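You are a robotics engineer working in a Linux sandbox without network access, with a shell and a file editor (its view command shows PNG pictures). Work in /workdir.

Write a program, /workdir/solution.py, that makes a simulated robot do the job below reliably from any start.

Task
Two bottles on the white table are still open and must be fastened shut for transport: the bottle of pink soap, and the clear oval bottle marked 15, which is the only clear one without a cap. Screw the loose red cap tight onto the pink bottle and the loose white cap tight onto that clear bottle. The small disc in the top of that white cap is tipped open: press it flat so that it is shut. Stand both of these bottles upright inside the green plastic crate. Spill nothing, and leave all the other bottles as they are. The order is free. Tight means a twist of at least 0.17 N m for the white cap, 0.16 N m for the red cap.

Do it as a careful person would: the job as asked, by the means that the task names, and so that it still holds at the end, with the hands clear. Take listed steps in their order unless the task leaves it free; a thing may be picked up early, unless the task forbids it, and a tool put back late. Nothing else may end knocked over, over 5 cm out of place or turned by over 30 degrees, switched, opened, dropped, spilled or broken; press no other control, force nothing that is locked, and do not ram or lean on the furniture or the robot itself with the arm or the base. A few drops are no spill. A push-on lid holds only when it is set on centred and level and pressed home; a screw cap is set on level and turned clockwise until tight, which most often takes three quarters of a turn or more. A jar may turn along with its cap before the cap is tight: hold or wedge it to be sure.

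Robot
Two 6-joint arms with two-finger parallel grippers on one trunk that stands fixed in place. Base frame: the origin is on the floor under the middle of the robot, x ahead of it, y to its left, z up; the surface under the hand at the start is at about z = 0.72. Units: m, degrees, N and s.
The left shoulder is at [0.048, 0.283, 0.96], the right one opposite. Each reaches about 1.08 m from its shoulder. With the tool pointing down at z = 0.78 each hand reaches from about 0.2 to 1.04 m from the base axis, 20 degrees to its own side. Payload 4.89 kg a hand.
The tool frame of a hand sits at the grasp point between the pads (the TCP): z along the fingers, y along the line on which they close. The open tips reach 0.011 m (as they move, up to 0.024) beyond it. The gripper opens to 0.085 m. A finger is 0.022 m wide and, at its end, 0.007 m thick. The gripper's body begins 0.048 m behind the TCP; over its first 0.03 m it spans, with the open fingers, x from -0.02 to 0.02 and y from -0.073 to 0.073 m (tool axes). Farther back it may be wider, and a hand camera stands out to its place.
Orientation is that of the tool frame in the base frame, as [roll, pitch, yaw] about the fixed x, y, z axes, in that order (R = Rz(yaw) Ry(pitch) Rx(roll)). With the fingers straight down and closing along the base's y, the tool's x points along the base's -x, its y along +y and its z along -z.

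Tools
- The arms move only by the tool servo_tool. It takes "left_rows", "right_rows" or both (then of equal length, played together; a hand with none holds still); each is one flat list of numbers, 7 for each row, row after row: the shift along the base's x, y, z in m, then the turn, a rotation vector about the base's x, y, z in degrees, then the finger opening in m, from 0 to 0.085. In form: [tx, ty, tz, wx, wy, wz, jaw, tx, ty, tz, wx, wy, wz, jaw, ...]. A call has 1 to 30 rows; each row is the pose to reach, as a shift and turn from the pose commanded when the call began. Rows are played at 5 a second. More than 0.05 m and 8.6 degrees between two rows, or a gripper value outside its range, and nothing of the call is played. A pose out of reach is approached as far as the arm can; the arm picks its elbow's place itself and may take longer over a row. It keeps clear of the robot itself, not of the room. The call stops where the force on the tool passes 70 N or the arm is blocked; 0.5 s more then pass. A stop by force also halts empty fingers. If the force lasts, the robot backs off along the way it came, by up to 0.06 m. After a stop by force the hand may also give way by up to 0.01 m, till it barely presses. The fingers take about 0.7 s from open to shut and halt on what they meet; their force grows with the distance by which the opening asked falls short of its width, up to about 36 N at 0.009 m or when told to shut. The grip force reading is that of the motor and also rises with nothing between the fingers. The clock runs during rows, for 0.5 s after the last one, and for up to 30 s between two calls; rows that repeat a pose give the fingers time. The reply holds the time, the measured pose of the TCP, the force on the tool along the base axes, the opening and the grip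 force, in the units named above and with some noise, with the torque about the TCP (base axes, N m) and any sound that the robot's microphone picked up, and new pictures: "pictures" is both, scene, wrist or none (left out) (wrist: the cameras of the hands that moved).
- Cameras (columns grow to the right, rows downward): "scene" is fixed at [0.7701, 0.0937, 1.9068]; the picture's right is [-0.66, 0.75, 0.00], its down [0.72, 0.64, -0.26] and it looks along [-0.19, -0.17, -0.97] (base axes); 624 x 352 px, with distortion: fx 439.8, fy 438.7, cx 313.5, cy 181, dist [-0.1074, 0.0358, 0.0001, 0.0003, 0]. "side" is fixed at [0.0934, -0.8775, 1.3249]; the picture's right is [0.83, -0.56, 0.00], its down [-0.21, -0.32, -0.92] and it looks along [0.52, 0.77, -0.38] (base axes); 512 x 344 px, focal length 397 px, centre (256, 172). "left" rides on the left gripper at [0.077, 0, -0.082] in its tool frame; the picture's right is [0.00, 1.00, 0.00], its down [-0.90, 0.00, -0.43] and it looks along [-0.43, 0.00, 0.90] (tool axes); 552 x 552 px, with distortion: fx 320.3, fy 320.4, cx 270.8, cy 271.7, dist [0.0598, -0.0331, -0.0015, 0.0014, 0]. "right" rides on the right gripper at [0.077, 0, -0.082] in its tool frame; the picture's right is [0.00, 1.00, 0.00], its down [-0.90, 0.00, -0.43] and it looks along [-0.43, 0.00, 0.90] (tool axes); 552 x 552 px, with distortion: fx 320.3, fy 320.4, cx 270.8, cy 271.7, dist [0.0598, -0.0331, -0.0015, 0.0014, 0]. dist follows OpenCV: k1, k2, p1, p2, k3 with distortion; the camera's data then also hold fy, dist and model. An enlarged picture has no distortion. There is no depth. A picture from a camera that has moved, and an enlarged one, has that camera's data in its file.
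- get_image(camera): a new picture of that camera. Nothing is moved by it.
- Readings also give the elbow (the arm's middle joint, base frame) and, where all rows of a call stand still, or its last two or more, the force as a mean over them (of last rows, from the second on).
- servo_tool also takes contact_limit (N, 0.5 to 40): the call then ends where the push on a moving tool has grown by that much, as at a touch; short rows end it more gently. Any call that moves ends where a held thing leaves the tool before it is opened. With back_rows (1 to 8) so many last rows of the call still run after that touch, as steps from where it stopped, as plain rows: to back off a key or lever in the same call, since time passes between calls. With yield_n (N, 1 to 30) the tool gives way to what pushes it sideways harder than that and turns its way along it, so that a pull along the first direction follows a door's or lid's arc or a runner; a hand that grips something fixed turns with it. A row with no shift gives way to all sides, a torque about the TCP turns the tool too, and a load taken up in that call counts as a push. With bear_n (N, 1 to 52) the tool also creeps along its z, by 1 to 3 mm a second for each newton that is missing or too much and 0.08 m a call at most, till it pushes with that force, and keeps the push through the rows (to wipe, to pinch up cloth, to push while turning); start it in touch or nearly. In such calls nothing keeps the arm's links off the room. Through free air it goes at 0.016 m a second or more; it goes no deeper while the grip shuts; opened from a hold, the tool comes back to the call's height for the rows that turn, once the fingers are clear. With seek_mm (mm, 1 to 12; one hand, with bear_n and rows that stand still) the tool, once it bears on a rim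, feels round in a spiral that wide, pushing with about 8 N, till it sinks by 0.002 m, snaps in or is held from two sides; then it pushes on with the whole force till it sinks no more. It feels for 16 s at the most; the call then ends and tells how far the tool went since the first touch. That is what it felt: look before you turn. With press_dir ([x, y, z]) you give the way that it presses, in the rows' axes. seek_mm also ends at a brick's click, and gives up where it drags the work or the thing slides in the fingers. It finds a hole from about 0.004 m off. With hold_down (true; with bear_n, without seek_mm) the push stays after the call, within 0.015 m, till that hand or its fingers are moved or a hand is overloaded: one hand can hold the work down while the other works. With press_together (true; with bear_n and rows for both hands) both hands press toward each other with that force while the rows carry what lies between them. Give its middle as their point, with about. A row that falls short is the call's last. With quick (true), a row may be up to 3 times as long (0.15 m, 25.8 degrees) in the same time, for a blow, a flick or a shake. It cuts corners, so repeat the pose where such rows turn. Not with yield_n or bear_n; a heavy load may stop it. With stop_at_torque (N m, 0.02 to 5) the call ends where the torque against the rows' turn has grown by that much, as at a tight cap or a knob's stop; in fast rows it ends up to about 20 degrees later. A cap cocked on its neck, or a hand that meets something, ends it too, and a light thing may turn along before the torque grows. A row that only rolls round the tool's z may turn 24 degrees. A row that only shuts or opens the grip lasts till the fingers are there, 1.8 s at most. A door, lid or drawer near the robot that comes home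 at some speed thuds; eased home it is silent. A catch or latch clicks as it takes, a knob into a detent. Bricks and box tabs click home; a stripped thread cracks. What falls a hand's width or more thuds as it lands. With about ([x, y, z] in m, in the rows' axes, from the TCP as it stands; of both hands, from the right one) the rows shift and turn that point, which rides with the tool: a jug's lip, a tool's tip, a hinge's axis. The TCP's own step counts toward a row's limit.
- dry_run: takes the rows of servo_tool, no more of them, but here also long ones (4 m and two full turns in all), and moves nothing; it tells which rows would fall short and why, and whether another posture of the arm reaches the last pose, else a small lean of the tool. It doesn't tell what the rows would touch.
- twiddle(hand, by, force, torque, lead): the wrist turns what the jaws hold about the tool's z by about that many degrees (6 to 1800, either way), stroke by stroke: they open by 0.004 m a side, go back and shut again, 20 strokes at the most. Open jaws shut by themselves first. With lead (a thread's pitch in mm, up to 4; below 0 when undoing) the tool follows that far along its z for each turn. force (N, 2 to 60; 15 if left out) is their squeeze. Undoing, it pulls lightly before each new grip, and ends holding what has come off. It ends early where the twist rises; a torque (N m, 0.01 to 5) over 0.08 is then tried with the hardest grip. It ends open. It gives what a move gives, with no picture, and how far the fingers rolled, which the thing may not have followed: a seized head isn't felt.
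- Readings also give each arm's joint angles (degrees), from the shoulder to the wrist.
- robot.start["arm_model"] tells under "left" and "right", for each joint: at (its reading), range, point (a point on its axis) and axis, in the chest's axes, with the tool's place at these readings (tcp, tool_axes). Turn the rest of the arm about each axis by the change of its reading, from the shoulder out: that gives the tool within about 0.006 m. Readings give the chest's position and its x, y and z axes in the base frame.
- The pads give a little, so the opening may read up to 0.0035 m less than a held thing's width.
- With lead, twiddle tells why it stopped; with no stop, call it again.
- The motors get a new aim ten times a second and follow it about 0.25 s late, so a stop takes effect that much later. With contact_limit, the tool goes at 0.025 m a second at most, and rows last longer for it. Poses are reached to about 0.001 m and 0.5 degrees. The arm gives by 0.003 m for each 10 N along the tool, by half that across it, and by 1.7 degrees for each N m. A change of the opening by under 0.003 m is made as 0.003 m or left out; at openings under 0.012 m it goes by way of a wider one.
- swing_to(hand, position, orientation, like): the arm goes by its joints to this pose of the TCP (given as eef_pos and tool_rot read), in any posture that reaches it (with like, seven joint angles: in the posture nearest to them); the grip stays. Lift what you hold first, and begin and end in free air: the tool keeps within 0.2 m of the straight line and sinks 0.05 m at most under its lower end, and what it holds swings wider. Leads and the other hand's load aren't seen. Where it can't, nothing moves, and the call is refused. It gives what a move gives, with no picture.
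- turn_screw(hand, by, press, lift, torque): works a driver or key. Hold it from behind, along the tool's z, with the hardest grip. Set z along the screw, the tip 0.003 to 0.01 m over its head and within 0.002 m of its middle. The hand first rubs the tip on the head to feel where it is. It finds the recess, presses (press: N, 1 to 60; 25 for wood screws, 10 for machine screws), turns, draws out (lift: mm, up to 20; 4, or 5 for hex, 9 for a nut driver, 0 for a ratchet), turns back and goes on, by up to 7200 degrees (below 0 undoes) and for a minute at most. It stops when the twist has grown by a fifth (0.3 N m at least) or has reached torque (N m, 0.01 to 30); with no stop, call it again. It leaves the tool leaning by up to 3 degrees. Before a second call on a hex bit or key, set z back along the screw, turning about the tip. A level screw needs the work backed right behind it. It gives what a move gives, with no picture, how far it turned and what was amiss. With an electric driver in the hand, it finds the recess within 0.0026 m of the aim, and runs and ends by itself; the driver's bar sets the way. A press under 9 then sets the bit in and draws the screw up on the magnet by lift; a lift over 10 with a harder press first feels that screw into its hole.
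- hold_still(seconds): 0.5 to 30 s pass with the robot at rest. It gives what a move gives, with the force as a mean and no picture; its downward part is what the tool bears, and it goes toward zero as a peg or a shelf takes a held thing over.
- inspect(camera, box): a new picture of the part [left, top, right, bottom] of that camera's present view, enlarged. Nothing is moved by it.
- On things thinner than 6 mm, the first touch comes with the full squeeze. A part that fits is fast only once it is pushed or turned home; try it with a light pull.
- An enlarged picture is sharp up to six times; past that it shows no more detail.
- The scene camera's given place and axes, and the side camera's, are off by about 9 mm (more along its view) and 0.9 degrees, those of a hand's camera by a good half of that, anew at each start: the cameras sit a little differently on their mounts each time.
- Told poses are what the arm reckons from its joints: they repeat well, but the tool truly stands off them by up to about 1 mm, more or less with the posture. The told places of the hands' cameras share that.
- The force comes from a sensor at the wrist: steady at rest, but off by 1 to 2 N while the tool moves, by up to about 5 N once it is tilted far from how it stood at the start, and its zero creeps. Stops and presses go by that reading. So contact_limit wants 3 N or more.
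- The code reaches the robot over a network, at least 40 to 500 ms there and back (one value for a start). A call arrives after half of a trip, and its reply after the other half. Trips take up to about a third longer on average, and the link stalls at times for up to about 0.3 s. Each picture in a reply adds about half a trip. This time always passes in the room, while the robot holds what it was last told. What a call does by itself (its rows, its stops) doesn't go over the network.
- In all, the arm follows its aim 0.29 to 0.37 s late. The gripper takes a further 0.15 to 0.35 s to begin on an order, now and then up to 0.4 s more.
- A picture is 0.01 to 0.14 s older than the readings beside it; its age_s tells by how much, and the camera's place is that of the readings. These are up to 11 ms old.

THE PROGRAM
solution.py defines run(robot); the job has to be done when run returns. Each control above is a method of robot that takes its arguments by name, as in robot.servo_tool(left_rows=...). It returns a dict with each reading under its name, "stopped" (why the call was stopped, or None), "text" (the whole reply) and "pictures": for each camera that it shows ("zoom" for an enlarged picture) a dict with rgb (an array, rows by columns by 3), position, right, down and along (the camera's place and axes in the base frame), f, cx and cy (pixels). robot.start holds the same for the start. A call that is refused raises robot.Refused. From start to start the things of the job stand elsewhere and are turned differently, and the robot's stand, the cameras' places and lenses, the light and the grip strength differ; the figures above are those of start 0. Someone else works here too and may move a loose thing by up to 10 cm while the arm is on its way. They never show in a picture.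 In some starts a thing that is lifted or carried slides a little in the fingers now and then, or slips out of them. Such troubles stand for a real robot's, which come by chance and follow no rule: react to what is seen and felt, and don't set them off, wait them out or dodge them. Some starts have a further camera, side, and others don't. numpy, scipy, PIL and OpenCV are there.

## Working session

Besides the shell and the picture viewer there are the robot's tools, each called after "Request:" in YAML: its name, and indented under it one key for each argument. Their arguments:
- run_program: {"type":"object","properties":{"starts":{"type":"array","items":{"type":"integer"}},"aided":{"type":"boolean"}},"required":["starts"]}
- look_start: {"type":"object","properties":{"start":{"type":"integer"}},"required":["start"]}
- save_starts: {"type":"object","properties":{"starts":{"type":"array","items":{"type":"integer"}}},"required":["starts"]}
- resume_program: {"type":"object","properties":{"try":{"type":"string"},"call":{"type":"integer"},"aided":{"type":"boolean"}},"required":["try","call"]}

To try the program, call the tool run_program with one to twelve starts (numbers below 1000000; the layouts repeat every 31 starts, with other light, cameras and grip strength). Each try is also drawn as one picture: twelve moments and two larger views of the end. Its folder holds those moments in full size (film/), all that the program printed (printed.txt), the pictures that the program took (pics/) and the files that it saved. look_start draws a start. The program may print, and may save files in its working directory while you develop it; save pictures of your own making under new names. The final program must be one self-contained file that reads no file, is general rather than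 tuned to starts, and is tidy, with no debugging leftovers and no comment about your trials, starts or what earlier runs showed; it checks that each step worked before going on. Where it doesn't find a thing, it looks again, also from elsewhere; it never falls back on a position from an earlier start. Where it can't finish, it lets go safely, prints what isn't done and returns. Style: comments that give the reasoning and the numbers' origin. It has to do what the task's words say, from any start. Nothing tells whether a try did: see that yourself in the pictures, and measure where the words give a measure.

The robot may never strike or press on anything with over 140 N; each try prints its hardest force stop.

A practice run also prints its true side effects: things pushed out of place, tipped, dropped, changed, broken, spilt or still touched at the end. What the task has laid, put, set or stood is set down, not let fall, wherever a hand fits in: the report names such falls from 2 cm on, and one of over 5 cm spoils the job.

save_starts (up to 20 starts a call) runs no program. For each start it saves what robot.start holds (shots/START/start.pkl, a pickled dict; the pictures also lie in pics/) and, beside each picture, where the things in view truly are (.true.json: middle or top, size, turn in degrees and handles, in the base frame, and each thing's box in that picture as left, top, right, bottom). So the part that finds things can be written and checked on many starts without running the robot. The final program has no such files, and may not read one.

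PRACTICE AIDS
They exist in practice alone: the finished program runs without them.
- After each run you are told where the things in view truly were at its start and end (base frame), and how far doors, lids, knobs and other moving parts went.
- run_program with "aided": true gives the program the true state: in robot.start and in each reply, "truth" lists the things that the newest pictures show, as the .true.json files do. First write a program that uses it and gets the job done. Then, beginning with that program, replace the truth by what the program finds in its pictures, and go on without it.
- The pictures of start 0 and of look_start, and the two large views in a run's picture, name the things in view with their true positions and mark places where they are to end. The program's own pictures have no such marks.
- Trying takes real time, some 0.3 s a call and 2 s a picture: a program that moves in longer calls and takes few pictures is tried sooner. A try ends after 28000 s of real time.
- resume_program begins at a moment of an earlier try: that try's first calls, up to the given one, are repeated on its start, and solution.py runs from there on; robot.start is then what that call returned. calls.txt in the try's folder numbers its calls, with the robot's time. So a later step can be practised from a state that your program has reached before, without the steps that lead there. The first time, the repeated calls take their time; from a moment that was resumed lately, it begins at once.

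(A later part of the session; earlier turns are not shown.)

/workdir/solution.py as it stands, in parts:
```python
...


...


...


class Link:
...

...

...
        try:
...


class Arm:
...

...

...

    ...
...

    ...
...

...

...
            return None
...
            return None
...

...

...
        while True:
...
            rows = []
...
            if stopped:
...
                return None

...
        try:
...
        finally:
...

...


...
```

View /workdir/dev/m1.png

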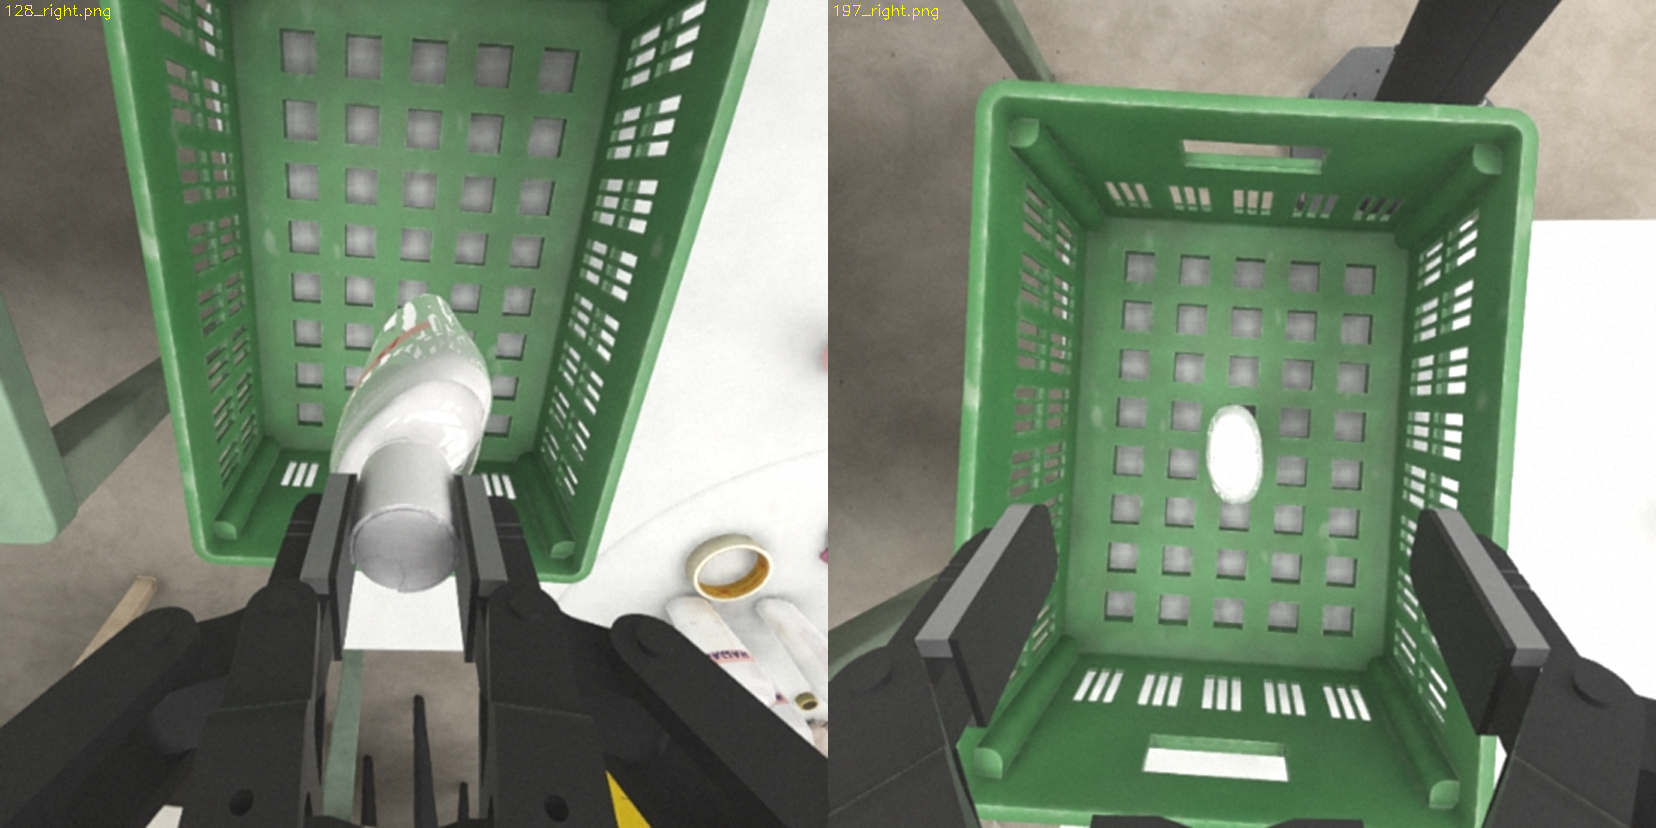

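```bash
cd /workdir; mkdir -p src; cat > src/10_head.py <<'E'
import cv2
import numpy as np
from scipy.optimize import least_squares, minimize
from scipy.spatial.transform import Rotation

UP = np.array([0.0, 0.0, 1.0])
TABLE = 0.72


class Trouble(Exception):
    """A step did not work; the text says what was seen or felt."""


def heading(degrees):
    """The level unit vector that points this way."""
    return np.array([np.cos(np.radians(degrees)), np.sin(np.radians(degrees)), 0.0])


def bearing(vector):
    """The direction of a vector seen from above, in degrees."""
    return np.degrees(np.arctan2(vector[1], vector[0]))


def wrap(degrees, middle=0.0):
    """The same angle, within half a turn of the middle."""
    return (degrees - middle + 180.0) % 360.0 - 180.0 + middle


def apart(a, b):
    """The distance between two points seen from above."""
    return float(np.hypot(a[0] - b[0], a[1] - b[1]))


def pose(point, yaw, tilt=0.0):
    """A hand's pose: x, y, z, yaw, tilt. The jaws always close along a level line.

    With no tilt the fingers point down and the camera stands on the side opposite to yaw.
    A tilt swings the fingers up towards yaw, and the camera under the hand.
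    """
    return np.array([*point[:3], yaw, tilt], float)


def axes(where):
    """The tool's x, y and z at a pose, as the columns of a matrix."""
    ahead, tilt = heading(where[3]), np.radians(where[4])
    along = np.sin(tilt) * ahead - np.cos(tilt) * UP
    across = heading(where[3] + 90.0)
    return np.stack([np.cross(across, along), across, along], 1)


def shifted(where, shift):
    return pose(where[:3] + shift, where[3], where[4])


def backed(where, distance):
    """The pose drawn back along the fingers."""
    return shifted(where, -distance * axes(where)[:, 2])


E
cat > src/20_arm.py <<'E'
def tip_reach(jaw):
    """How far the finger tips stand beyond the TCP: 0.011 m open, 0.024 m shut, on an arc."""
    return 0.011 + 0.013 * (1.0 - (jaw / 0.085) ** 3)


def beads(a, b, radius):
    """A rod from a to b as a row of overlapping balls (x, y, z, radius)."""
    count = 2 + int(np.linalg.norm(np.subtract(b, a)) / (0.7 * radius))
    return np.c_[np.linspace(a, b, count), np.full(count, radius)]


def hand_balls(jaw):
    """Balls that cover the hand, in the tool frame; the sizes are read off pictures of it."""
    tip, rods = tip_reach(jaw), []
    for side in (-1, 1):
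        pad, knuckle = side * (jaw / 2 + 0.006), side * (jaw / 2 + 0.021)
        crank = side * (0.051 + 0.14 * jaw)
        for x in (-0.005, 0.005):
            rods.append(beads([x, pad, tip - 0.0065], [x, pad, tip - 0.04], 0.007))
            rods.append(beads([x, knuckle, tip - 0.047], [x, crank, tip - 0.095], 0.011))
        rods.append(beads([0, pad, tip - 0.047], [0, side * 0.013, -0.07], 0.013))
        rods.append(beads([0, side * 0.008, -0.067], [0, side * 0.023, -0.085], 0.021))
    for angle in range(0, 360, 30):
        rods.append([[*(0.029 * heading(angle))[:2], -0.111, 0.011]])
    rods.append(beads([0, 0, -0.135], [0, 0, -0.27], 0.041))
    rods.append(beads([0.04, 0, -0.114], [0.07, 0, -0.1], 0.009))
    rods.append([[0.083, 0, -0.093, 0.02]])
    rods.append(beads([-0.04, 0, -0.094], [-0.04, 0, -0.11], 0.021))
    return np.vstack(rods)


class Link:
    """The robot's controls, with the newest readings kept."""

    def __init__(self, robot):
        self.robot, self.readings = robot, dict(robot.start)

    def call(self, control, **arguments):
        try:
            reply = getattr(self.robot, control)(**arguments)
        except self.robot.Refused as refusal:
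            raise Trouble(f"{control} was refused: {refusal}")
        self.readings.update(reply)
        return reply


class Arm:
    """One arm: where its links would be at a pose, and checked moves between poses."""

    def __init__(self, link, side):
        self.link, self.side = link, side
        model = link.readings["arm_model"][side]
        points, joint_axes = np.array(model["point"]), np.array(model["axis"])
        self.shoulder = points[0] + link.readings["chest position"]
        # The links' lengths, and their offsets along the shoulder's level axis, from the model.
        offsets = (points - points[0]) @ joint_axes[1]
        flat = points - np.outer(offsets, joint_axes[1])
        self.upper_arm = np.linalg.norm(flat[3] - flat[1])
        self.forearm = np.linalg.norm(flat[4] - flat[3])
        self.wrist_offset = offsets[5]
        self.wrist_link = abs((points[6] - points[5]) @ joint_axes[5])
        self.hand_length = abs((model["tcp"] - points[5]) @ joint_axes[6])
        self.jaw = 0.085
        self.yaw = 0.0

    def read(self, name):
        return np.array(self.link.readings[f"{self.side}_{name}"], float)

    @property
    def rotation(self):
        return Rotation.from_euler("xyz", self.read("tool_rot"), degrees=True)

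    @property
    def where(self):
        """The measured pose; its yaw is counted on from the last one, as the wrist is wound."""
        _, across, along = self.rotation.as_matrix().T
        yaw = wrap(bearing(across) - 90.0, self.yaw)
        return pose(self.read("eef_pos"), yaw, np.degrees(np.arctan2(along @ heading(yaw), -along[2])))

    def facing(self, point):
        """The way the arm points when its wrist is at this point; also the yaw at mid roll."""
        reach = max(apart(point, self.shoulder), 1.05 * abs(self.wrist_offset))
        return bearing(point[:2] - self.shoulder[:2]) - np.degrees(np.arcsin(self.wrist_offset / reach))

    def balls(self, where, hand):
        """Balls that cover hand, wrist and forearm at a pose, or None if it is out of easy reach."""
        frame = axes(where)
        centre = where[:3] - self.hand_length * frame[:, 2]
        facing = self.facing(centre)
        ahead, sideways = heading(facing), heading(facing + 90.0)
        bend = np.cross(frame[:, 2], sideways)
        if np.linalg.norm(bend) < 0.35:  # within 20 degrees of the wrist's singular pose
            return None
        bend /= np.linalg.norm(bend)
        wrist = centre - self.wrist_link * bend
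        out, high = (wrist - self.shoulder) @ ahead, wrist[2] - self.shoulder[2]
        cosine = (out ** 2 + high ** 2 - self.upper_arm ** 2 - self.forearm ** 2) / (2 * self.upper_arm * self.forearm)
        roll = np.degrees(np.arctan2(np.cross(bend, frame[:, 0]) @ frame[:, 2], -bend @ frame[:, 0]))
        # The elbow stays between 20 and 150 degrees, the roll 5 short of its stops at 175.
        if not -0.87 < cosine < 0.94 or abs(roll) > 170.0 or abs(where[3] - facing) > 180.0 or out < 0.12:
            return None
        elbow_bend = np.arccos(cosine)
        rise = np.arctan2(high, out) + np.arctan2(self.forearm * np.sin(elbow_bend), self.upper_arm + self.forearm * cosine)
        elbow = self.shoulder + self.upper_arm * (np.cos(rise) * ahead + np.sin(rise) * UP)
        inner = wrist - self.wrist_offset * sideways
        return np.vstack([np.c_[where[:3] + hand[:, :3] @ frame.T, hand[:, 3]],
                          beads(centre, wrist - 0.025 * bend, 0.043),
                          beads(wrist, inner - 0.2 * self.wrist_offset * sideways, 0.043),
                          beads(inner, elbow, 0.045)])

    def play(self, rows, **options):
        reply = self.link.call("servo_tool", **{self.side + "_rows": np.ravel(rows).tolist()}, **options)
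        if reply["stopped"] and not ("contact_limit" in options or "stop_at_torque" in options):
            raise Trouble(f"the {self.side} arm {reply['stopped']}")
        return reply["stopped"]

    def move(self, goal, step=0.035, **options):
        """Go straight to a pose by this step a row; tells why it stopped early, if it may."""
        while True:
            start, rotation = self.where, self.rotation
            way = goal - start
            count = int(np.ceil(max(np.linalg.norm(way[:3]) / step, np.hypot(way[3], way[4]) / 7.5, 1)))
            part = min(count, 22)  # 22 rows keep a call's turn under half a turn
            rows = []
            for row in range(1, part + 1):
                via = start + way * row / count
                turn = Rotation.from_matrix(axes(via)) * rotation.inv()
                rows.append([*(via - start)[:3], *turn.as_rotvec(degrees=True), self.jaw])
            self.yaw = via[3]
            stopped = self.play(rows + rows[-1:], **options)
            if stopped:
                return stopped
            miss = self.where - via
            if np.linalg.norm(miss[:3]) > 0.01 or np.hypot(miss[3], miss[4]) > 4.0:
                raise Trouble(f"the {self.side} arm fell short of {np.round(via, 3)}")
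            if part == count:
                return None

    def roll(self, degrees, step=22.0, **options):
        """Turn about the tool's own z, anticlockwise from above; tells why it stopped early."""
        count = int(np.ceil(abs(degrees) / step))
        axis, before = -self.rotation.as_matrix()[:, 2], self.read("joint angles")[6]
        rows = [[0, 0, 0, *(axis * degrees * row / count), self.jaw] for row in range(1, count + 1)]
        yaw = self.where[3]
        try:
            return self.play(rows + rows[-1:], **options)
        finally:
            self.yaw = yaw + np.sign(degrees) * abs(self.read("joint angles")[6] - before)

    def grip(self, jaw):
        """Set the opening, wait for the fingers, and tell the opening that they reached."""
        self.jaw = jaw
        self.play([[0, 0, 0, 0, 0, 0, jaw]] * 3)
        return float(self.read("gripper_width"))


E
cat > dev/collect.py <<'E'
import pickle
def run(robot):
    link=Link(robot); L,R=Arm(link,'left'),Arm(link,'right'); T={}; data=[]
    def note(rep):
        for t in rep.get('truth') or []:
            if t['centre'][0]<0.85:
                if t['name'] in T and np.abs(np.subtract(T[t['name']]['centre'],t['centre'])).max()>0.003: print('MOVED',t['name'],T[t['name']]['centre'],t['centre'],'left',L.where.round(3),'right',R.where.round(3),'t',rep.get('t'))
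                T[t['name']]=t
    def proj(p,X):
        X=np.asarray(X)-p['position']; z=X@p['along']; return np.array([p['cx']+p['f']*(X@p['right'])/z,p['cy']+p['f']*(X@p['down'])/z]),z
    def rec(tag,arm,p):
        data.append(dict(tag=tag,side=arm.side if arm else None,pos=arm.read('eef_pos') if arm else None,rot=arm.rotation.as_matrix() if arm else None,jaw=arm.jaw if arm else None,pic={**p,'rgb':cv2.imencode('.png',p['rgb'])[1]},truth={k:dict(v) for k,v in T.items()}))
    def pic(arm,tag):
        rep=link.call('get_image',camera=arm.side); note(rep); rec(tag,arm,rep['pictures'][arm.side])
    mount={}
    for a in (L,R):
        p=robot.start['pictures'][a.side]; M=a.rotation.as_matrix(); mount[a.side]={**p,'position':M.T@(p['position']-a.read('eef_pos')),**{k:M.T@p[k] for k in('right','down','along')}}
    def zoom(arm,tag,X,r):
        u,z=proj(mount[arm.side],arm.rotation.as_matrix().T@(np.asarray(X)-arm.read('eef_pos'))); w=max(46,int(320*r/z)); u=np.clip(u,w,552-w).astype(int)
        rep=link.call('inspect',camera=arm.side,box=[int(u[0]-w),int(u[1]-w),int(u[0]+w),int(u[1]+w)]); note(rep); rec(tag,arm,rep['pictures']['zoom'])
    note(robot.start)
    R.move(pose([0.5,-0.2,1.27],0)); pic(R,'crate'); R.move(pose([0.62,-0.38,1.25],0)); pic(R,'crate'); R.move(pose([0.35,-0.55,1.2],0))
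    for P in ([0.45,0.42,1.2],[0.66,0.22,1.2],[0.45,0.02,1.2]):
        L.move(pose(P,0)); pic(L,'over')
    d=np.array(T['first oil bottle press disc']['centre']); T.setdefault('white cap',dict(name='white cap',centre=[d[0],d[1],0.731])); T.setdefault('red cap',dict(name='red cap',centre=[d[0]+0.01,d[1]-0.14,0.73]))
    def ring(a,tag,name,z,h,r,n=4):
        C=np.array(T[name]['centre']); f=a.facing(C); y0=135 if a.where[3]>f else -135
        a.move(pose([C[0],C[1],h],f+y0))
        for k in range(n):
            if k: a.roll(-np.sign(y0)*90)
            zoom(a,tag,[*T[name]['centre'][:2],z],r)
    def calib(a):
        ring(a,'cal','red cap',0.73,0.95,0.03); C=np.array(T['red cap']['centre']); f=a.facing(C)
        for dx,dy,z,yaw,tilt in ((0,0.12,1.0,60,0),(0,-0.12,1.0,30,0),(-0.1,0,1.0,0,20),(0,0,1.2,-60,0)):
            a.move(pose([C[0]+dx,C[1]+dy,z],f+yaw,tilt)); zoom(a,'cal',T['red cap']['centre'],0.035)
    calib(L); L.grip(0.05)
    ring(L,'wcap','white cap',0.735,0.95,0.035); L.move(shifted(L.where,[0,0,0.02]))
    ring(L,'oil','oil bottle',0.86,0.965,0.035); pic(L,'oilfull')
    ring(L,'pink','pink soap bottle',0.85,0.96,0.035); pic(L,'pinkfull')
    L.move(pose([0.35,0.55,1.2],0)); note(link.call('get_image',camera='scene')); rec('scene',None,link.readings['pictures']['scene'])
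    pickle.dump(data,open('data.pkl','wb'))
E
cat src/10_head.py src/20_arm.py dev/collect.py > solution.py; df -h /workdir | tail -1
```

```text
/dev/vda        252G  1.7G   80G   3% /
```

Request:
run_program:
  starts: [2,3,4,6,8,9,10,13,17,23,29,33]
  aided: true

```text
start 2: the program ran to its end; ended at 77 s after 58 calls; force stops 0; side effects: none; picture: runs/012_start2/film.png
truly, at the start (base frame, m): pink soap bottle middle [0.547, 0.194, 0.792], turned 136.0 degrees; oil bottle middle [0.446, 0.155, 0.797], turned -63.0 degrees; first oil bottle press disc middle [0.4, 0.22, 0.745], turned to 22.0 degrees (shut 0.0, open 22.0); plastic crate middle [0.514, -0.213, 0.805], turned -134.0 degrees; white cap middle [0.4, 0.22, 0.731], turned -90.0 degrees
truly, at the end (base frame, m): pink soap bottle middle [0.547, 0.194, 0.792], turned 136.0 degrees; oil bottle middle [0.446, 0.155, 0.797], turned -63.0 degrees; first oil bottle press disc middle [0.4, 0.22, 0.745], turned to 22.0 degrees (shut 0.0, open 22.0); plastic crate middle [0.514, -0.213, 0.805], turned -134.0 degrees
truly, parts that move: first oil bottle press disc turns from 0 (shut) to 22 (open) degrees: 22 at the start, 22 to 22 on the way, 22 at the end; near sanitiser bottle press disc turns from 0 (shut) to 22 (open) degrees: 14 at the start, 14 to 14 on the way, 14 at the end; second oil bottle press disc turns from 0 (shut) to 22 (open) degrees: 0 at the start, 0 to 0 on the way, 0 at the end; third oil bottle press disc turns from 0 (shut) to 22 (open) degrees: 0 at the start, 0 to 0 on the way, 0 at the end

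start 3: the program ran to its end; ended at 74 s after 58 calls; force stops 0; side effects: none; picture: runs/012_start3/film.png
truly, at the start (base frame, m): pink soap bottle middle [0.654, 0.319, 0.792], turned 165.0 degrees; oil bottle middle [0.698, 0.439, 0.797], turned 140.0 degrees; first oil bottle press disc middle [0.5, 0.22, 0.745], turned to 22.0 degrees (shut 0.0, open 22.0); plastic crate middle [0.582, -0.337, 0.805], turned -83.0 degrees; white cap middle [0.5, 0.22, 0.731], turned -90.0 degrees
truly, at the end (base frame, m): pink soap bottle middle [0.654, 0.319, 0.792], turned 165.0 degrees; oil bottle middle [0.698, 0.439, 0.797], turned 140.0 degrees; first oil bottle press disc middle [0.5, 0.22, 0.745], turned to 22.0 degrees (shut 0.0, open 22.0); plastic crate middle [0.582, -0.337, 0.805], turned -83.0 degrees
truly, parts that move: first oil bottle press disc turns from 0 (shut) to 22 (open) degrees: 22 at the start, 22 to 22 on the way, 22 at the end; near sanitiser bottle press disc turns from 0 (shut) to 22 (open) degrees: 14 at the start, 14 to 14 on the way, 14 at the end; fourth oil bottle press disc turns from 0 (shut) to 22 (open) degrees: 0 at the start, 0 to 0 on the way, 0 at the end; second oil bottle press disc turns from 0 (shut) to 22 (open) degrees: 0 at the start, 0 to 0 on the way, 0 at the end

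start 4: the program ran to its end; ended at 99 s after 58 calls; force stops 0; side effects: none; picture: runs/012_start4/film.png
truly, at the start (base frame, m): pink soap bottle middle [0.704, 0.273, 0.792], turned 69.0 degrees; oil bottle middle [0.589, 0.185, 0.797], turned -125.0 degrees; first oil bottle press disc middle [0.5, 0.22, 0.745], turned to 22.0 degrees (shut 0.0, open 22.0); plastic crate middle [0.635, -0.177, 0.805], turned -5.0 degrees; near sanitiser bottle press disc middle [1.011, 0.322, 0.882], turned to 14.0 degrees (shut 0.0, open 22.0); white cap middle [1.012, 0.321, 0.868], turned -52.0 degrees; white cap middle [0.5, 0.22, 0.731], turned -90.0 degrees
truly, at the end (base frame, m): pink soap bottle middle [0.704, 0.273, 0.792], turned 69.0 degrees; oil bottle middle [0.589, 0.185, 0.797], turned -125.0 degrees; first oil bottle press disc middle [0.5, 0.22, 0.745], turned to 22.0 degrees (shut 0.0, open 22.0); plastic crate middle [0.635, -0.177, 0.805], turned -5.0 degrees
truly, parts that move: first oil bottle press disc turns from 0 (shut) to 22 (open) degrees: 22 at the start, 22 to 22 on the way, 22 at the end; near sanitiser bottle press disc turns from 0 (shut) to 22 (open) degrees: 14 at the start, 14 to 14 on the way, 14 at the end; second oil bottle press disc turns from 0 (shut) to 22 (open) degrees: 0 at the start, 0 to 0 on the way, 0 at the end; fourth oil bottle press disc turns from 0 (shut) to 22 (open) degrees: 0 at the start, 0 to 0 on the way, 0 at the end; third oil bottle press disc turns from 0 (shut) to 22 (open) degrees: 0 at the start, 0 to 0 on the way, 0 at the end

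start 6: the program ran to its end; ended at 91 s after 58 calls; force stops 0; side effects: none; picture: runs/012_start6/film.png
truly, at the start (base frame, m): pink soap bottle middle [0.527, 0.041, 0.792], turned -13.0 degrees; oil bottle middle [0.656, 0.383, 0.797], turned 9.0 degrees; first oil bottle press disc middle [0.45, 0.17, 0.745], turned to 22.0 degrees (shut 0.0, open 22.0); plastic crate middle [0.518, -0.27, 0.805], turned -90.0 degrees
truly, at the end (base frame, m): pink soap bottle middle [0.527, 0.041, 0.792], turned -13.0 degrees; oil bottle middle [0.656, 0.383, 0.797], turned 9.0 degrees; first oil bottle press disc middle [0.45, 0.17, 0.745], turned to 22.0 degrees (shut 0.0, open 22.0); plastic crate middle [0.518, -0.27, 0.805], turned -90.0 degrees
truly, parts that move: first oil bottle press disc turns from 0 (shut) to 22 (open) degrees: 22 at the start, 22 to 22 on the way, 22 at the end; near sanitiser bottle press disc turns from 0 (shut) to 22 (open) degrees: 14 at the start, 14 to 14 on the way, 14 at the end; fourth oil bottle press disc turns from 0 (shut) to 22 (open) degrees: 0 at the start, 0 to 0 on the way, 0 at the end; second oil bottle press disc turns from 0 (shut) to 22 (open) degrees: 0 at the start, 0 to 0 on the way, 0 at the end; third oil bottle press disc turns from 0 (shut) to 22 (open) degrees: 0 at the start, 0 to 0 on the way, 0 at the end

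start 8: the program ran to its end; ended at 103 s after 58 calls; force stops 0; side effects: none; picture: runs/012_start8/film.png
truly, at the start (base frame, m): pink soap bottle middle [0.536, 0.285, 0.792], turned 127.0 degrees; oil bottle middle [0.378, 0.351, 0.797], turned 142.0 degrees; first oil bottle press disc middle [0.4, 0.27, 0.745], turned to 22.0 degrees (shut 0.0, open 22.0); plastic crate middle [0.505, -0.166, 0.805], turned -114.0 degrees; red cap middle [0.41, 0.13, 0.73], turned -90.0 degrees
truly, at the end (base frame, m): pink soap bottle middle [0.536, 0.285, 0.792], turned 127.0 degrees; oil bottle middle [0.378, 0.351, 0.797], turned 142.0 degrees; first oil bottle press disc middle [0.4, 0.27, 0.745], turned to 22.0 degrees (shut 0.0, open 22.0); plastic crate middle [0.505, -0.166, 0.805], turned -114.0 degrees
truly, parts that move: first oil bottle press disc turns from 0 (shut) to 22 (open) degrees: 22 at the start, 22 to 22 on the way, 22 at the end; second oil bottle press disc turns from 0 (shut) to 22 (open) degrees: 0 at the start, 0 to 0 on the way, 0 at the end; near sanitiser bottle press disc turns from 0 (shut) to 22 (open) degrees: 14 at the start, 14 to 14 on the way, 14 at the end; third oil bottle press disc turns from 0 (shut) to 22 (open) degrees: 0 at the start, 0 to 0 on the way, 0 at the end

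start 9: the program ran to its end; ended at 79 s after 58 calls; force stops 0; side effects: none; picture: runs/012_start9/film.png
truly, at the start (base frame, m): pink soap bottle middle [0.722, 0.135, 0.792], turned -58.0 degrees; oil bottle middle [0.569, 0.26, 0.797], turned -50.0 degrees; first oil bottle press disc middle [0.5, 0.27, 0.745], turned to 22.0 degrees (shut 0.0, open 22.0); plastic crate middle [0.655, -0.152, 0.805], turned -93.0 degrees; white cap middle [0.5, 0.27, 0.731], turned -90.0 degrees
truly, at the end (base frame, m): pink soap bottle middle [0.722, 0.135, 0.792], turned -58.0 degrees; oil bottle middle [0.569, 0.26, 0.797], turned -50.0 degrees; first oil bottle press disc middle [0.5, 0.27, 0.745], turned to 22.0 degrees (shut 0.0, open 22.0); plastic crate middle [0.655, -0.152, 0.805], turned -93.0 degrees
truly, parts that move: first oil bottle press disc turns from 0 (shut) to 22 (open) degrees: 22 at the start, 22 to 22 on the way, 22 at the end; third oil bottle press disc turns from 0 (shut) to 22 (open) degrees: 0 at the start, 0 to 0 on the way, 0 at the end; far sanitiser bottle press disc turns from 0 (shut) to 22 (open) degrees: 0 at the start, 0 to 0 on the way, 0 at the end; fifth oil bottle press disc turns from 0 (shut) to 22 (open) degrees: 0 at the start, 0 to 0 on the way, 0 at the end

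start 10: the program ran to its end; ended at 75 s after 58 calls; force stops 0; side effects: none; picture: runs/012_start10/film.png
truly, at the start (base frame, m): pink soap bottle middle [0.589, 0.065, 0.792], turned 128.0 degrees; oil bottle middle [0.578, 0.153, 0.797], turned -167.0 degrees; first oil bottle press disc middle [0.45, 0.17, 0.745], turned to 22.0 degrees (shut 0.0, open 22.0); plastic crate middle [0.591, -0.3, 0.805], turned -16.0 degrees; white cap middle [0.45, 0.17, 0.731], turned -90.0 degrees; red cap middle [0.46, 0.03, 0.73], turned -90.0 degrees
truly, at the end (base frame, m): pink soap bottle middle [0.589, 0.065, 0.792], turned 128.0 degrees; oil bottle middle [0.578, 0.153, 0.797], turned -167.0 degrees; first oil bottle press disc middle [0.45, 0.17, 0.745], turned to 22.0 degrees (shut 0.0, open 22.0); plastic crate middle [0.591, -0.3, 0.805], turned -16.0 degrees
truly, parts that move: first oil bottle press disc turns from 0 (shut) to 22 (open) degrees: 22 at the start, 22 to 22 on the way, 22 at the end; near sanitiser bottle press disc turns from 0 (shut) to 22 (open) degrees: 14 at the start, 14 to 14 on the way, 14 at the end; second oil bottle press disc turns from 0 (shut) to 22 (open) degrees: 0 at the start, 0 to 0 on the way, 0 at the end; third oil bottle press disc turns from 0 (shut) to 22 (open) degrees: 0 at the start, 0 to 0 on the way, 0 at the end

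start 13: the program ran to its end; ended at 84 s after 58 calls; force stops 0; side effects: none; picture: runs/012_start13/film.png
truly, at the start (base frame, m): pink soap bottle middle [0.387, 0.018, 0.792], turned 69.0 degrees; oil bottle middle [0.39, 0.32, 0.797], turned -124.0 degrees; first oil bottle press disc middle [0.45, 0.22, 0.745], turned to 22.0 degrees (shut 0.0, open 22.0); plastic crate middle [0.571, -0.341, 0.805], turned -20.0 degrees
truly, at the end (base frame, m): pink soap bottle middle [0.387, 0.018, 0.792], turned 69.0 degrees; oil bottle middle [0.39, 0.32, 0.797], turned -124.0 degrees; first oil bottle press disc middle [0.45, 0.22, 0.745], turned to 22.0 degrees (shut 0.0, open 22.0); plastic crate middle [0.571, -0.341, 0.805], turned -20.0 degrees
truly, parts that move: first oil bottle press disc turns from 0 (shut) to 22 (open) degrees: 22 at the start, 22 to 22 on the way, 22 at the end; near sanitiser bottle press disc turns from 0 (shut) to 22 (open) degrees: 14 at the start, 14 to 14 on the way, 14 at the end; second oil bottle press disc turns from 0 (shut) to 22 (open) degrees: 0 at the start, 0 to 0 on the way, 0 at the end

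start 17: the program ran to its end; ended at 86 s after 58 calls; force stops 0; side effects: none; picture: runs/012_start17/film.png
truly, at the start (base frame, m): pink soap bottle middle [0.428, 0.036, 0.792], turned 2.0 degrees; oil bottle middle [0.456, 0.154, 0.797], turned -109.0 degrees; first oil bottle press disc middle [0.5, 0.22, 0.745], turned to 22.0 degrees (shut 0.0, open 22.0); plastic crate middle [0.656, -0.276, 0.805], turned 163.0 degrees; white cap middle [0.5, 0.22, 0.731], turned -90.0 degrees; red cap middle [0.51, 0.08, 0.73], turned -90.0 degrees
truly, at the end (base frame, m): pink soap bottle middle [0.428, 0.036, 0.792], turned 2.0 degrees; oil bottle middle [0.456, 0.154, 0.797], turned -109.0 degrees; first oil bottle press disc middle [0.5, 0.22, 0.745], turned to 22.0 degrees (shut 0.0, open 22.0); plastic crate middle [0.656, -0.276, 0.805], turned 163.0 degrees
truly, parts that move: first oil bottle press disc turns from 0 (shut) to 22 (open) degrees: 22 at the start, 22 to 22 on the way, 22 at the end

start 23: the program ran to its end; ended at 73 s after 58 calls; force stops 0; side effects: none; picture: runs/012_start23/film.png
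truly, at the start (base frame, m): pink soap bottle middle [0.649, 0.159, 0.792], turned 6.0 degrees; oil bottle middle [0.515, 0.174, 0.797], turned -125.0 degrees; first oil bottle press disc middle [0.45, 0.17, 0.745], turned to 22.0 degrees (shut 0.0, open 22.0); plastic crate middle [0.576, -0.371, 0.805], turned -11.0 degrees; white cap middle [0.45, 0.17, 0.731], turned -90.0 degrees
truly, at the end (base frame, m): pink soap bottle middle [0.649, 0.159, 0.792], turned 6.0 degrees; oil bottle middle [0.515, 0.174, 0.797], turned -125.0 degrees; first oil bottle press disc middle [0.45, 0.17, 0.745], turned to 22.0 degrees (shut 0.0, open 22.0); plastic crate middle [0.576, -0.371, 0.805], turned -11.0 degrees
truly, parts that move: first oil bottle press disc turns from 0 (shut) to 22 (open) degrees: 22 at the start, 22 to 22 on the way, 22 at the end; near sanitiser bottle press disc turns from 0 (shut) to 22 (open) degrees: 14 at the start, 14 to 14 on the way, 14 at the end; second oil bottle press disc turns from 0 (shut) to 22 (open) degrees: 0 at the start, 0 to 0 on the way, 0 at the end; third oil bottle press disc turns from 0 (shut) to 22 (open) degrees: 0 at the start, 0 to 0 on the way, 0 at the end

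start 29: the program ran to its end; ended at 91 s after 58 calls; force stops 0; side effects: none; picture: runs/012_start29/film.png
truly, at the start (base frame, m): pink soap bottle middle [0.526, 0.001, 0.792], turned 1.0 degrees; oil bottle middle [0.44, 0.134, 0.797], turned 14.0 degrees; first oil bottle press disc middle [0.45, 0.22, 0.745], turned to 22.0 degrees (shut 0.0, open 22.0); plastic crate middle [0.562, -0.252, 0.805], turned -175.0 degrees; white cap middle [0.45, 0.22, 0.731], turned -90.0 degrees; red cap middle [0.46, 0.08, 0.73], turned -90.0 degrees
truly, at the end (base frame, m): pink soap bottle middle [0.526, 0.001, 0.792], turned 1.0 degrees; oil bottle middle [0.44, 0.134, 0.797], turned 14.0 degrees; first oil bottle press disc middle [0.45, 0.22, 0.745], turned to 22.0 degrees (shut 0.0, open 22.0); plastic crate middle [0.562, -0.252, 0.805], turned -175.0 degrees
truly, parts that move: first oil bottle press disc turns from 0 (shut) to 22 (open) degrees: 22 at the start, 22 to 22 on the way, 22 at the end; near sanitiser bottle press disc turns from 0 (shut) to 22 (open) degrees: 14 at the start, 14 to 14 on the way, 14 at the end; second oil bottle press disc turns from 0 (shut) to 22 (open) degrees: 0 at the start, 0 to 0 on the way, 0 at the end; third oil bottle press disc turns from 0 (shut) to 22 (open) degrees: 0 at the start, 0 to 0 on the way, 0 at the end

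start 33: the program ran to its end; ended at 80 s after 58 calls; force stops 0; side effects: none; picture: runs/012_start33/film.png
truly, at the start (base frame, m): pink soap bottle middle [0.547, 0.194, 0.792], turned 136.0 degrees; oil bottle middle [0.446, 0.155, 0.797], turned -63.0 degrees; first oil bottle press disc middle [0.4, 0.22, 0.745], turned to 22.0 degrees (shut 0.0, open 22.0); plastic crate middle [0.514, -0.213, 0.805], turned -134.0 degrees; near sanitiser bottle press disc middle [0.911, 0.322, 0.882], turned to 14.0 degrees (shut 0.0, open 22.0); white cap middle [0.912, 0.322, 0.868], turned -52.0 degrees; third oil bottle press disc middle [0.908, 0.002, 0.882], turned to 0.0 degrees (shut 0.0, open 22.0); white cap middle [0.908, 0.002, 0.868], turned -86.0 degrees; red cap middle [0.41, 0.08, 0.73], turned -90.0 degrees
truly, at the end (base frame, m): pink soap bottle middle [0.547, 0.194, 0.792], turned 136.0 degrees; oil bottle middle [0.446, 0.155, 0.797], turned -63.0 degrees; first oil bottle press disc middle [0.4, 0.22, 0.745], turned to 22.0 degrees (shut 0.0, open 22.0); plastic crate middle [0.514, -0.213, 0.805], turned -134.0 degrees
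truly, parts that move: first oil bottle press disc turns from 0 (shut) to 22 (open) degrees: 22 at the start, 22 to 22 on the way, 22 at the end; near sanitiser bottle press disc turns from 0 (shut) to 22 (open) degrees: 14 at the start, 14 to 14 on the way, 14 at the end; third oil bottle press disc turns from 0 (shut) to 22 (open) degrees: 0 at the start, 0 to 0 on the way, 0 at the end; second oil bottle press disc turns from 0 (shut) to 22 (open) degrees: 0 at the start, 0 to 0 on the way, 0 at the end
```

```bash
cd /workdir; ls; ls src dev runs; cat src/10_head.py; cat src/20_arm.py
```

```text
dev
pics
runs
shots
solution.py
src
start0
dev:
collect.py
e1.py
e2.py
e3.py
e4.py
e5.py
e6.py
e7.py
kin.py
lib.py
m1.png
m2.png
mont.py
summ.py
v1.py

runs:
003_start1
004_start1
005_start1
006_start0
007_start0
008_start1
009_start1
010_start1
011_start1
012_start10
012_start13
012_start17
012_start2
012_start23
012_start29
012_start3
012_start33
012_start4
012_start6
012_start8
012_start9

src:
10_head.py
20_arm.py
import cv2
import numpy as np
from scipy.optimize import least_squares, minimize
from scipy.spatial.transform import Rotation

UP = np.array([0.0, 0.0, 1.0])
TABLE = 0.72


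class Trouble(Exception):
    """A step did not work; the text says what was seen or felt."""


def heading(degrees):
    """The level unit vector that points this way."""
    return np.array([np.cos(np.radians(degrees)), np.sin(np.radians(degrees)), 0.0])


def bearing(vector):
    """The direction of a vector seen from above, in degrees."""
    return np.degrees(np.arctan2(vector[1], vector[0]))


def wrap(degrees, middle=0.0):
    """The same angle, within half a turn of the middle."""
    return (degrees - middle + 180.0) % 360.0 - 180.0 + middle


def apart(a, b):
    """The distance between two points seen from above."""
    return float(np.hypot(a[0] - b[0], a[1] - b[1]))


def pose(point, yaw, tilt=0.0):
    """A hand's pose: x, y, z, yaw, tilt. The jaws always close along a level line.

    With no tilt the fingers point down and the camera stands on the side opposite to yaw.
    A tilt swings the fingers up towards yaw, and the camera under the hand.
    """
    return np.array([*point[:3], yaw, tilt], float)


def axes(where):
    """The tool's x, y and z at a pose, as the columns of a matrix."""
    ahead, tilt = heading(where[3]), np.radians(where[4])
    along = np.sin(tilt) * ahead - np.cos(tilt) * UP
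    across = heading(where[3] + 90.0)
    return np.stack([np.cross(across, along), across, along], 1)


def shifted(where, shift):
    return pose(where[:3] + shift, where[3], where[4])


def backed(where, distance):
    """The pose drawn back along the fingers."""
    return shifted(where, -distance * axes(where)[:, 2])


def tip_reach(jaw):
    """How far the finger tips stand beyond the TCP: 0.011 m open, 0.024 m shut, on an arc."""
    return 0.011 + 0.013 * (1.0 - (jaw / 0.085) ** 3)


def beads(a, b, radius):
    """A rod from a to b as a row of overlapping balls (x, y, z, radius)."""
    count = 2 + int(np.linalg.norm(np.subtract(b, a)) / (0.7 * radius))
    return np.c_[np.linspace(a, b, count), np.full(count, radius)]


def hand_balls(jaw):
    """Balls that cover the hand, in the tool frame; the sizes are read off pictures of it."""
    tip, rods = tip_reach(jaw), []
    for side in (-1, 1):
        pad, knuckle = side * (jaw / 2 + 0.006), side * (jaw / 2 + 0.021)
        crank = side * (0.051 + 0.14 * jaw)
        for x in (-0.005, 0.005):
            rods.append(beads([x, pad, tip - 0.0065], [x, pad, tip - 0.04], 0.007))
            rods.append(beads([x, knuckle, tip - 0.047], [x, crank, tip - 0.095], 0.011))
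        rods.append(beads([0, pad, tip - 0.047], [0, side * 0.013, -0.07], 0.013))
        rods.append(beads([0, side * 0.008, -0.067], [0, side * 0.023, -0.085], 0.021))
    for angle in range(0, 360, 30):
        rods.append([[*(0.029 * heading(angle))[:2], -0.111, 0.011]])
    rods.append(beads([0, 0, -0.135], [0, 0, -0.27], 0.041))
    rods.append(beads([0.04, 0, -0.114], [0.07, 0, -0.1], 0.009))
    rods.append([[0.083, 0, -0.093, 0.02]])
    rods.append(beads([-0.04, 0, -0.094], [-0.04, 0, -0.11], 0.021))
    return np.vstack(rods)


class Link:
    """The robot's controls, with the newest readings kept."""

    def __init__(self, robot):
        self.robot, self.readings = robot, dict(robot.start)

    def call(self, control, **arguments):
        try:
            reply = getattr(self.robot, control)(**arguments)
        except self.robot.Refused as refusal:
            raise Trouble(f"{control} was refused: {refusal}")
        self.readings.update(reply)
        return reply


class Arm:
    """One arm: where its links would be at a pose, and checked moves between poses."""

    def __init__(self, link, side):
        self.link, self.side = link, side
        model = link.readings["arm_model"][side]
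        points, joint_axes = np.array(model["point"]), np.array(model["axis"])
        self.shoulder = points[0] + link.readings["chest position"]
        # The links' lengths, and their offsets along the shoulder's level axis, from the model.
        offsets = (points - points[0]) @ joint_axes[1]
        flat = points - np.outer(offsets, joint_axes[1])
        self.upper_arm = np.linalg.norm(flat[3] - flat[1])
        self.forearm = np.linalg.norm(flat[4] - flat[3])
        self.wrist_offset = offsets[5]
        self.wrist_link = abs((points[6] - points[5]) @ joint_axes[5])
        self.hand_length = abs((model["tcp"] - points[5]) @ joint_axes[6])
        self.jaw = 0.085
        self.yaw = 0.0

    def read(self, name):
        return np.array(self.link.readings[f"{self.side}_{name}"], float)

    @property
    def rotation(self):
        return Rotation.from_euler("xyz", self.read("tool_rot"), degrees=True)

    @property
    def where(self):
        """The measured pose; its yaw is counted on from the last one, as the wrist is wound."""
        _, across, along = self.rotation.as_matrix().T
        yaw = wrap(bearing(across) - 90.0, self.yaw)
        return pose(self.read("eef_pos"), yaw, np.degrees(np.arctan2(along @ heading(yaw), -along[2])))

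    def facing(self, point):
        """The way the arm points when its wrist is at this point; also the yaw at mid roll."""
        reach = max(apart(point, self.shoulder), 1.05 * abs(self.wrist_offset))
        return bearing(point[:2] - self.shoulder[:2]) - np.degrees(np.arcsin(self.wrist_offset / reach))

    def balls(self, where, hand):
        """Balls that cover hand, wrist and forearm at a pose, or None if it is out of easy reach."""
        frame = axes(where)
        centre = where[:3] - self.hand_length * frame[:, 2]
        facing = self.facing(centre)
        ahead, sideways = heading(facing), heading(facing + 90.0)
        bend = np.cross(frame[:, 2], sideways)
        if np.linalg.norm(bend) < 0.35:  # within 20 degrees of the wrist's singular pose
            return None
        bend /= np.linalg.norm(bend)
        wrist = centre - self.wrist_link * bend
        out, high = (wrist - self.shoulder) @ ahead, wrist[2] - self.shoulder[2]
        cosine = (out ** 2 + high ** 2 - self.upper_arm ** 2 - self.forearm ** 2) / (2 * self.upper_arm * self.forearm)
        roll = np.degrees(np.arctan2(np.cross(bend, frame[:, 0]) @ frame[:, 2], -bend @ frame[:, 0]))
        # The elbow stays between 20 and 150 degrees, the roll 5 short of its stops at 175.
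        if not -0.87 < cosine < 0.94 or abs(roll) > 170.0 or abs(where[3] - facing) > 180.0 or out < 0.12:
            return None
        elbow_bend = np.arccos(cosine)
        rise = np.arctan2(high, out) + np.arctan2(self.forearm * np.sin(elbow_bend), self.upper_arm + self.forearm * cosine)
        elbow = self.shoulder + self.upper_arm * (np.cos(rise) * ahead + np.sin(rise) * UP)
        inner = wrist - self.wrist_offset * sideways
        return np.vstack([np.c_[where[:3] + hand[:, :3] @ frame.T, hand[:, 3]],
                          beads(centre, wrist - 0.025 * bend, 0.043),
                          beads(wrist, inner - 0.2 * self.wrist_offset * sideways, 0.043),
                          beads(inner, elbow, 0.045)])

    def play(self, rows, **options):
        reply = self.link.call("servo_tool", **{self.side + "_rows": np.ravel(rows).tolist()}, **options)
        if reply["stopped"] and not ("contact_limit" in options or "stop_at_torque" in options):
            raise Trouble(f"the {self.side} arm {reply['stopped']}")
        return reply["stopped"]

    def move(self, goal, step=0.035, **options):
        """Go straight to a pose by this step a row; tells why it stopped early, if it may."""
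        while True:
            start, rotation = self.where, self.rotation
            way = goal - start
            count = int(np.ceil(max(np.linalg.norm(way[:3]) / step, np.hypot(way[3], way[4]) / 7.5, 1)))
            part = min(count, 22)  # 22 rows keep a call's turn under half a turn
            rows = []
            for row in range(1, part + 1):
                via = start + way * row / count
                turn = Rotation.from_matrix(axes(via)) * rotation.inv()
                rows.append([*(via - start)[:3], *turn.as_rotvec(degrees=True), self.jaw])
            self.yaw = via[3]
            stopped = self.play(rows + rows[-1:], **options)
            if stopped:
                return stopped
            miss = self.where - via
            if np.linalg.norm(miss[:3]) > 0.01 or np.hypot(miss[3], miss[4]) > 4.0:
                raise Trouble(f"the {self.side} arm fell short of {np.round(via, 3)}")
            if part == count:
                return None

    def roll(self, degrees, step=22.0, **options):
        """Turn about the tool's own z, anticlockwise from above; tells why it stopped early."""
        count = int(np.ceil(abs(degrees) / step))
        axis, before = -self.rotation.as_matrix()[:, 2], self.read("joint angles")[6]
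        rows = [[0, 0, 0, *(axis * degrees * row / count), self.jaw] for row in range(1, count + 1)]
        yaw = self.where[3]
        try:
            return self.play(rows + rows[-1:], **options)
        finally:
            self.yaw = yaw + np.sign(degrees) * abs(self.read("joint angles")[6] - before)

    def grip(self, jaw):
        """Set the opening, wait for the fingers, and tell the opening that they reached."""
        self.jaw = jaw
        self.play([[0, 0, 0, 0, 0, 0, jaw]] * 3)
        return float(self.read("gripper_width"))
```

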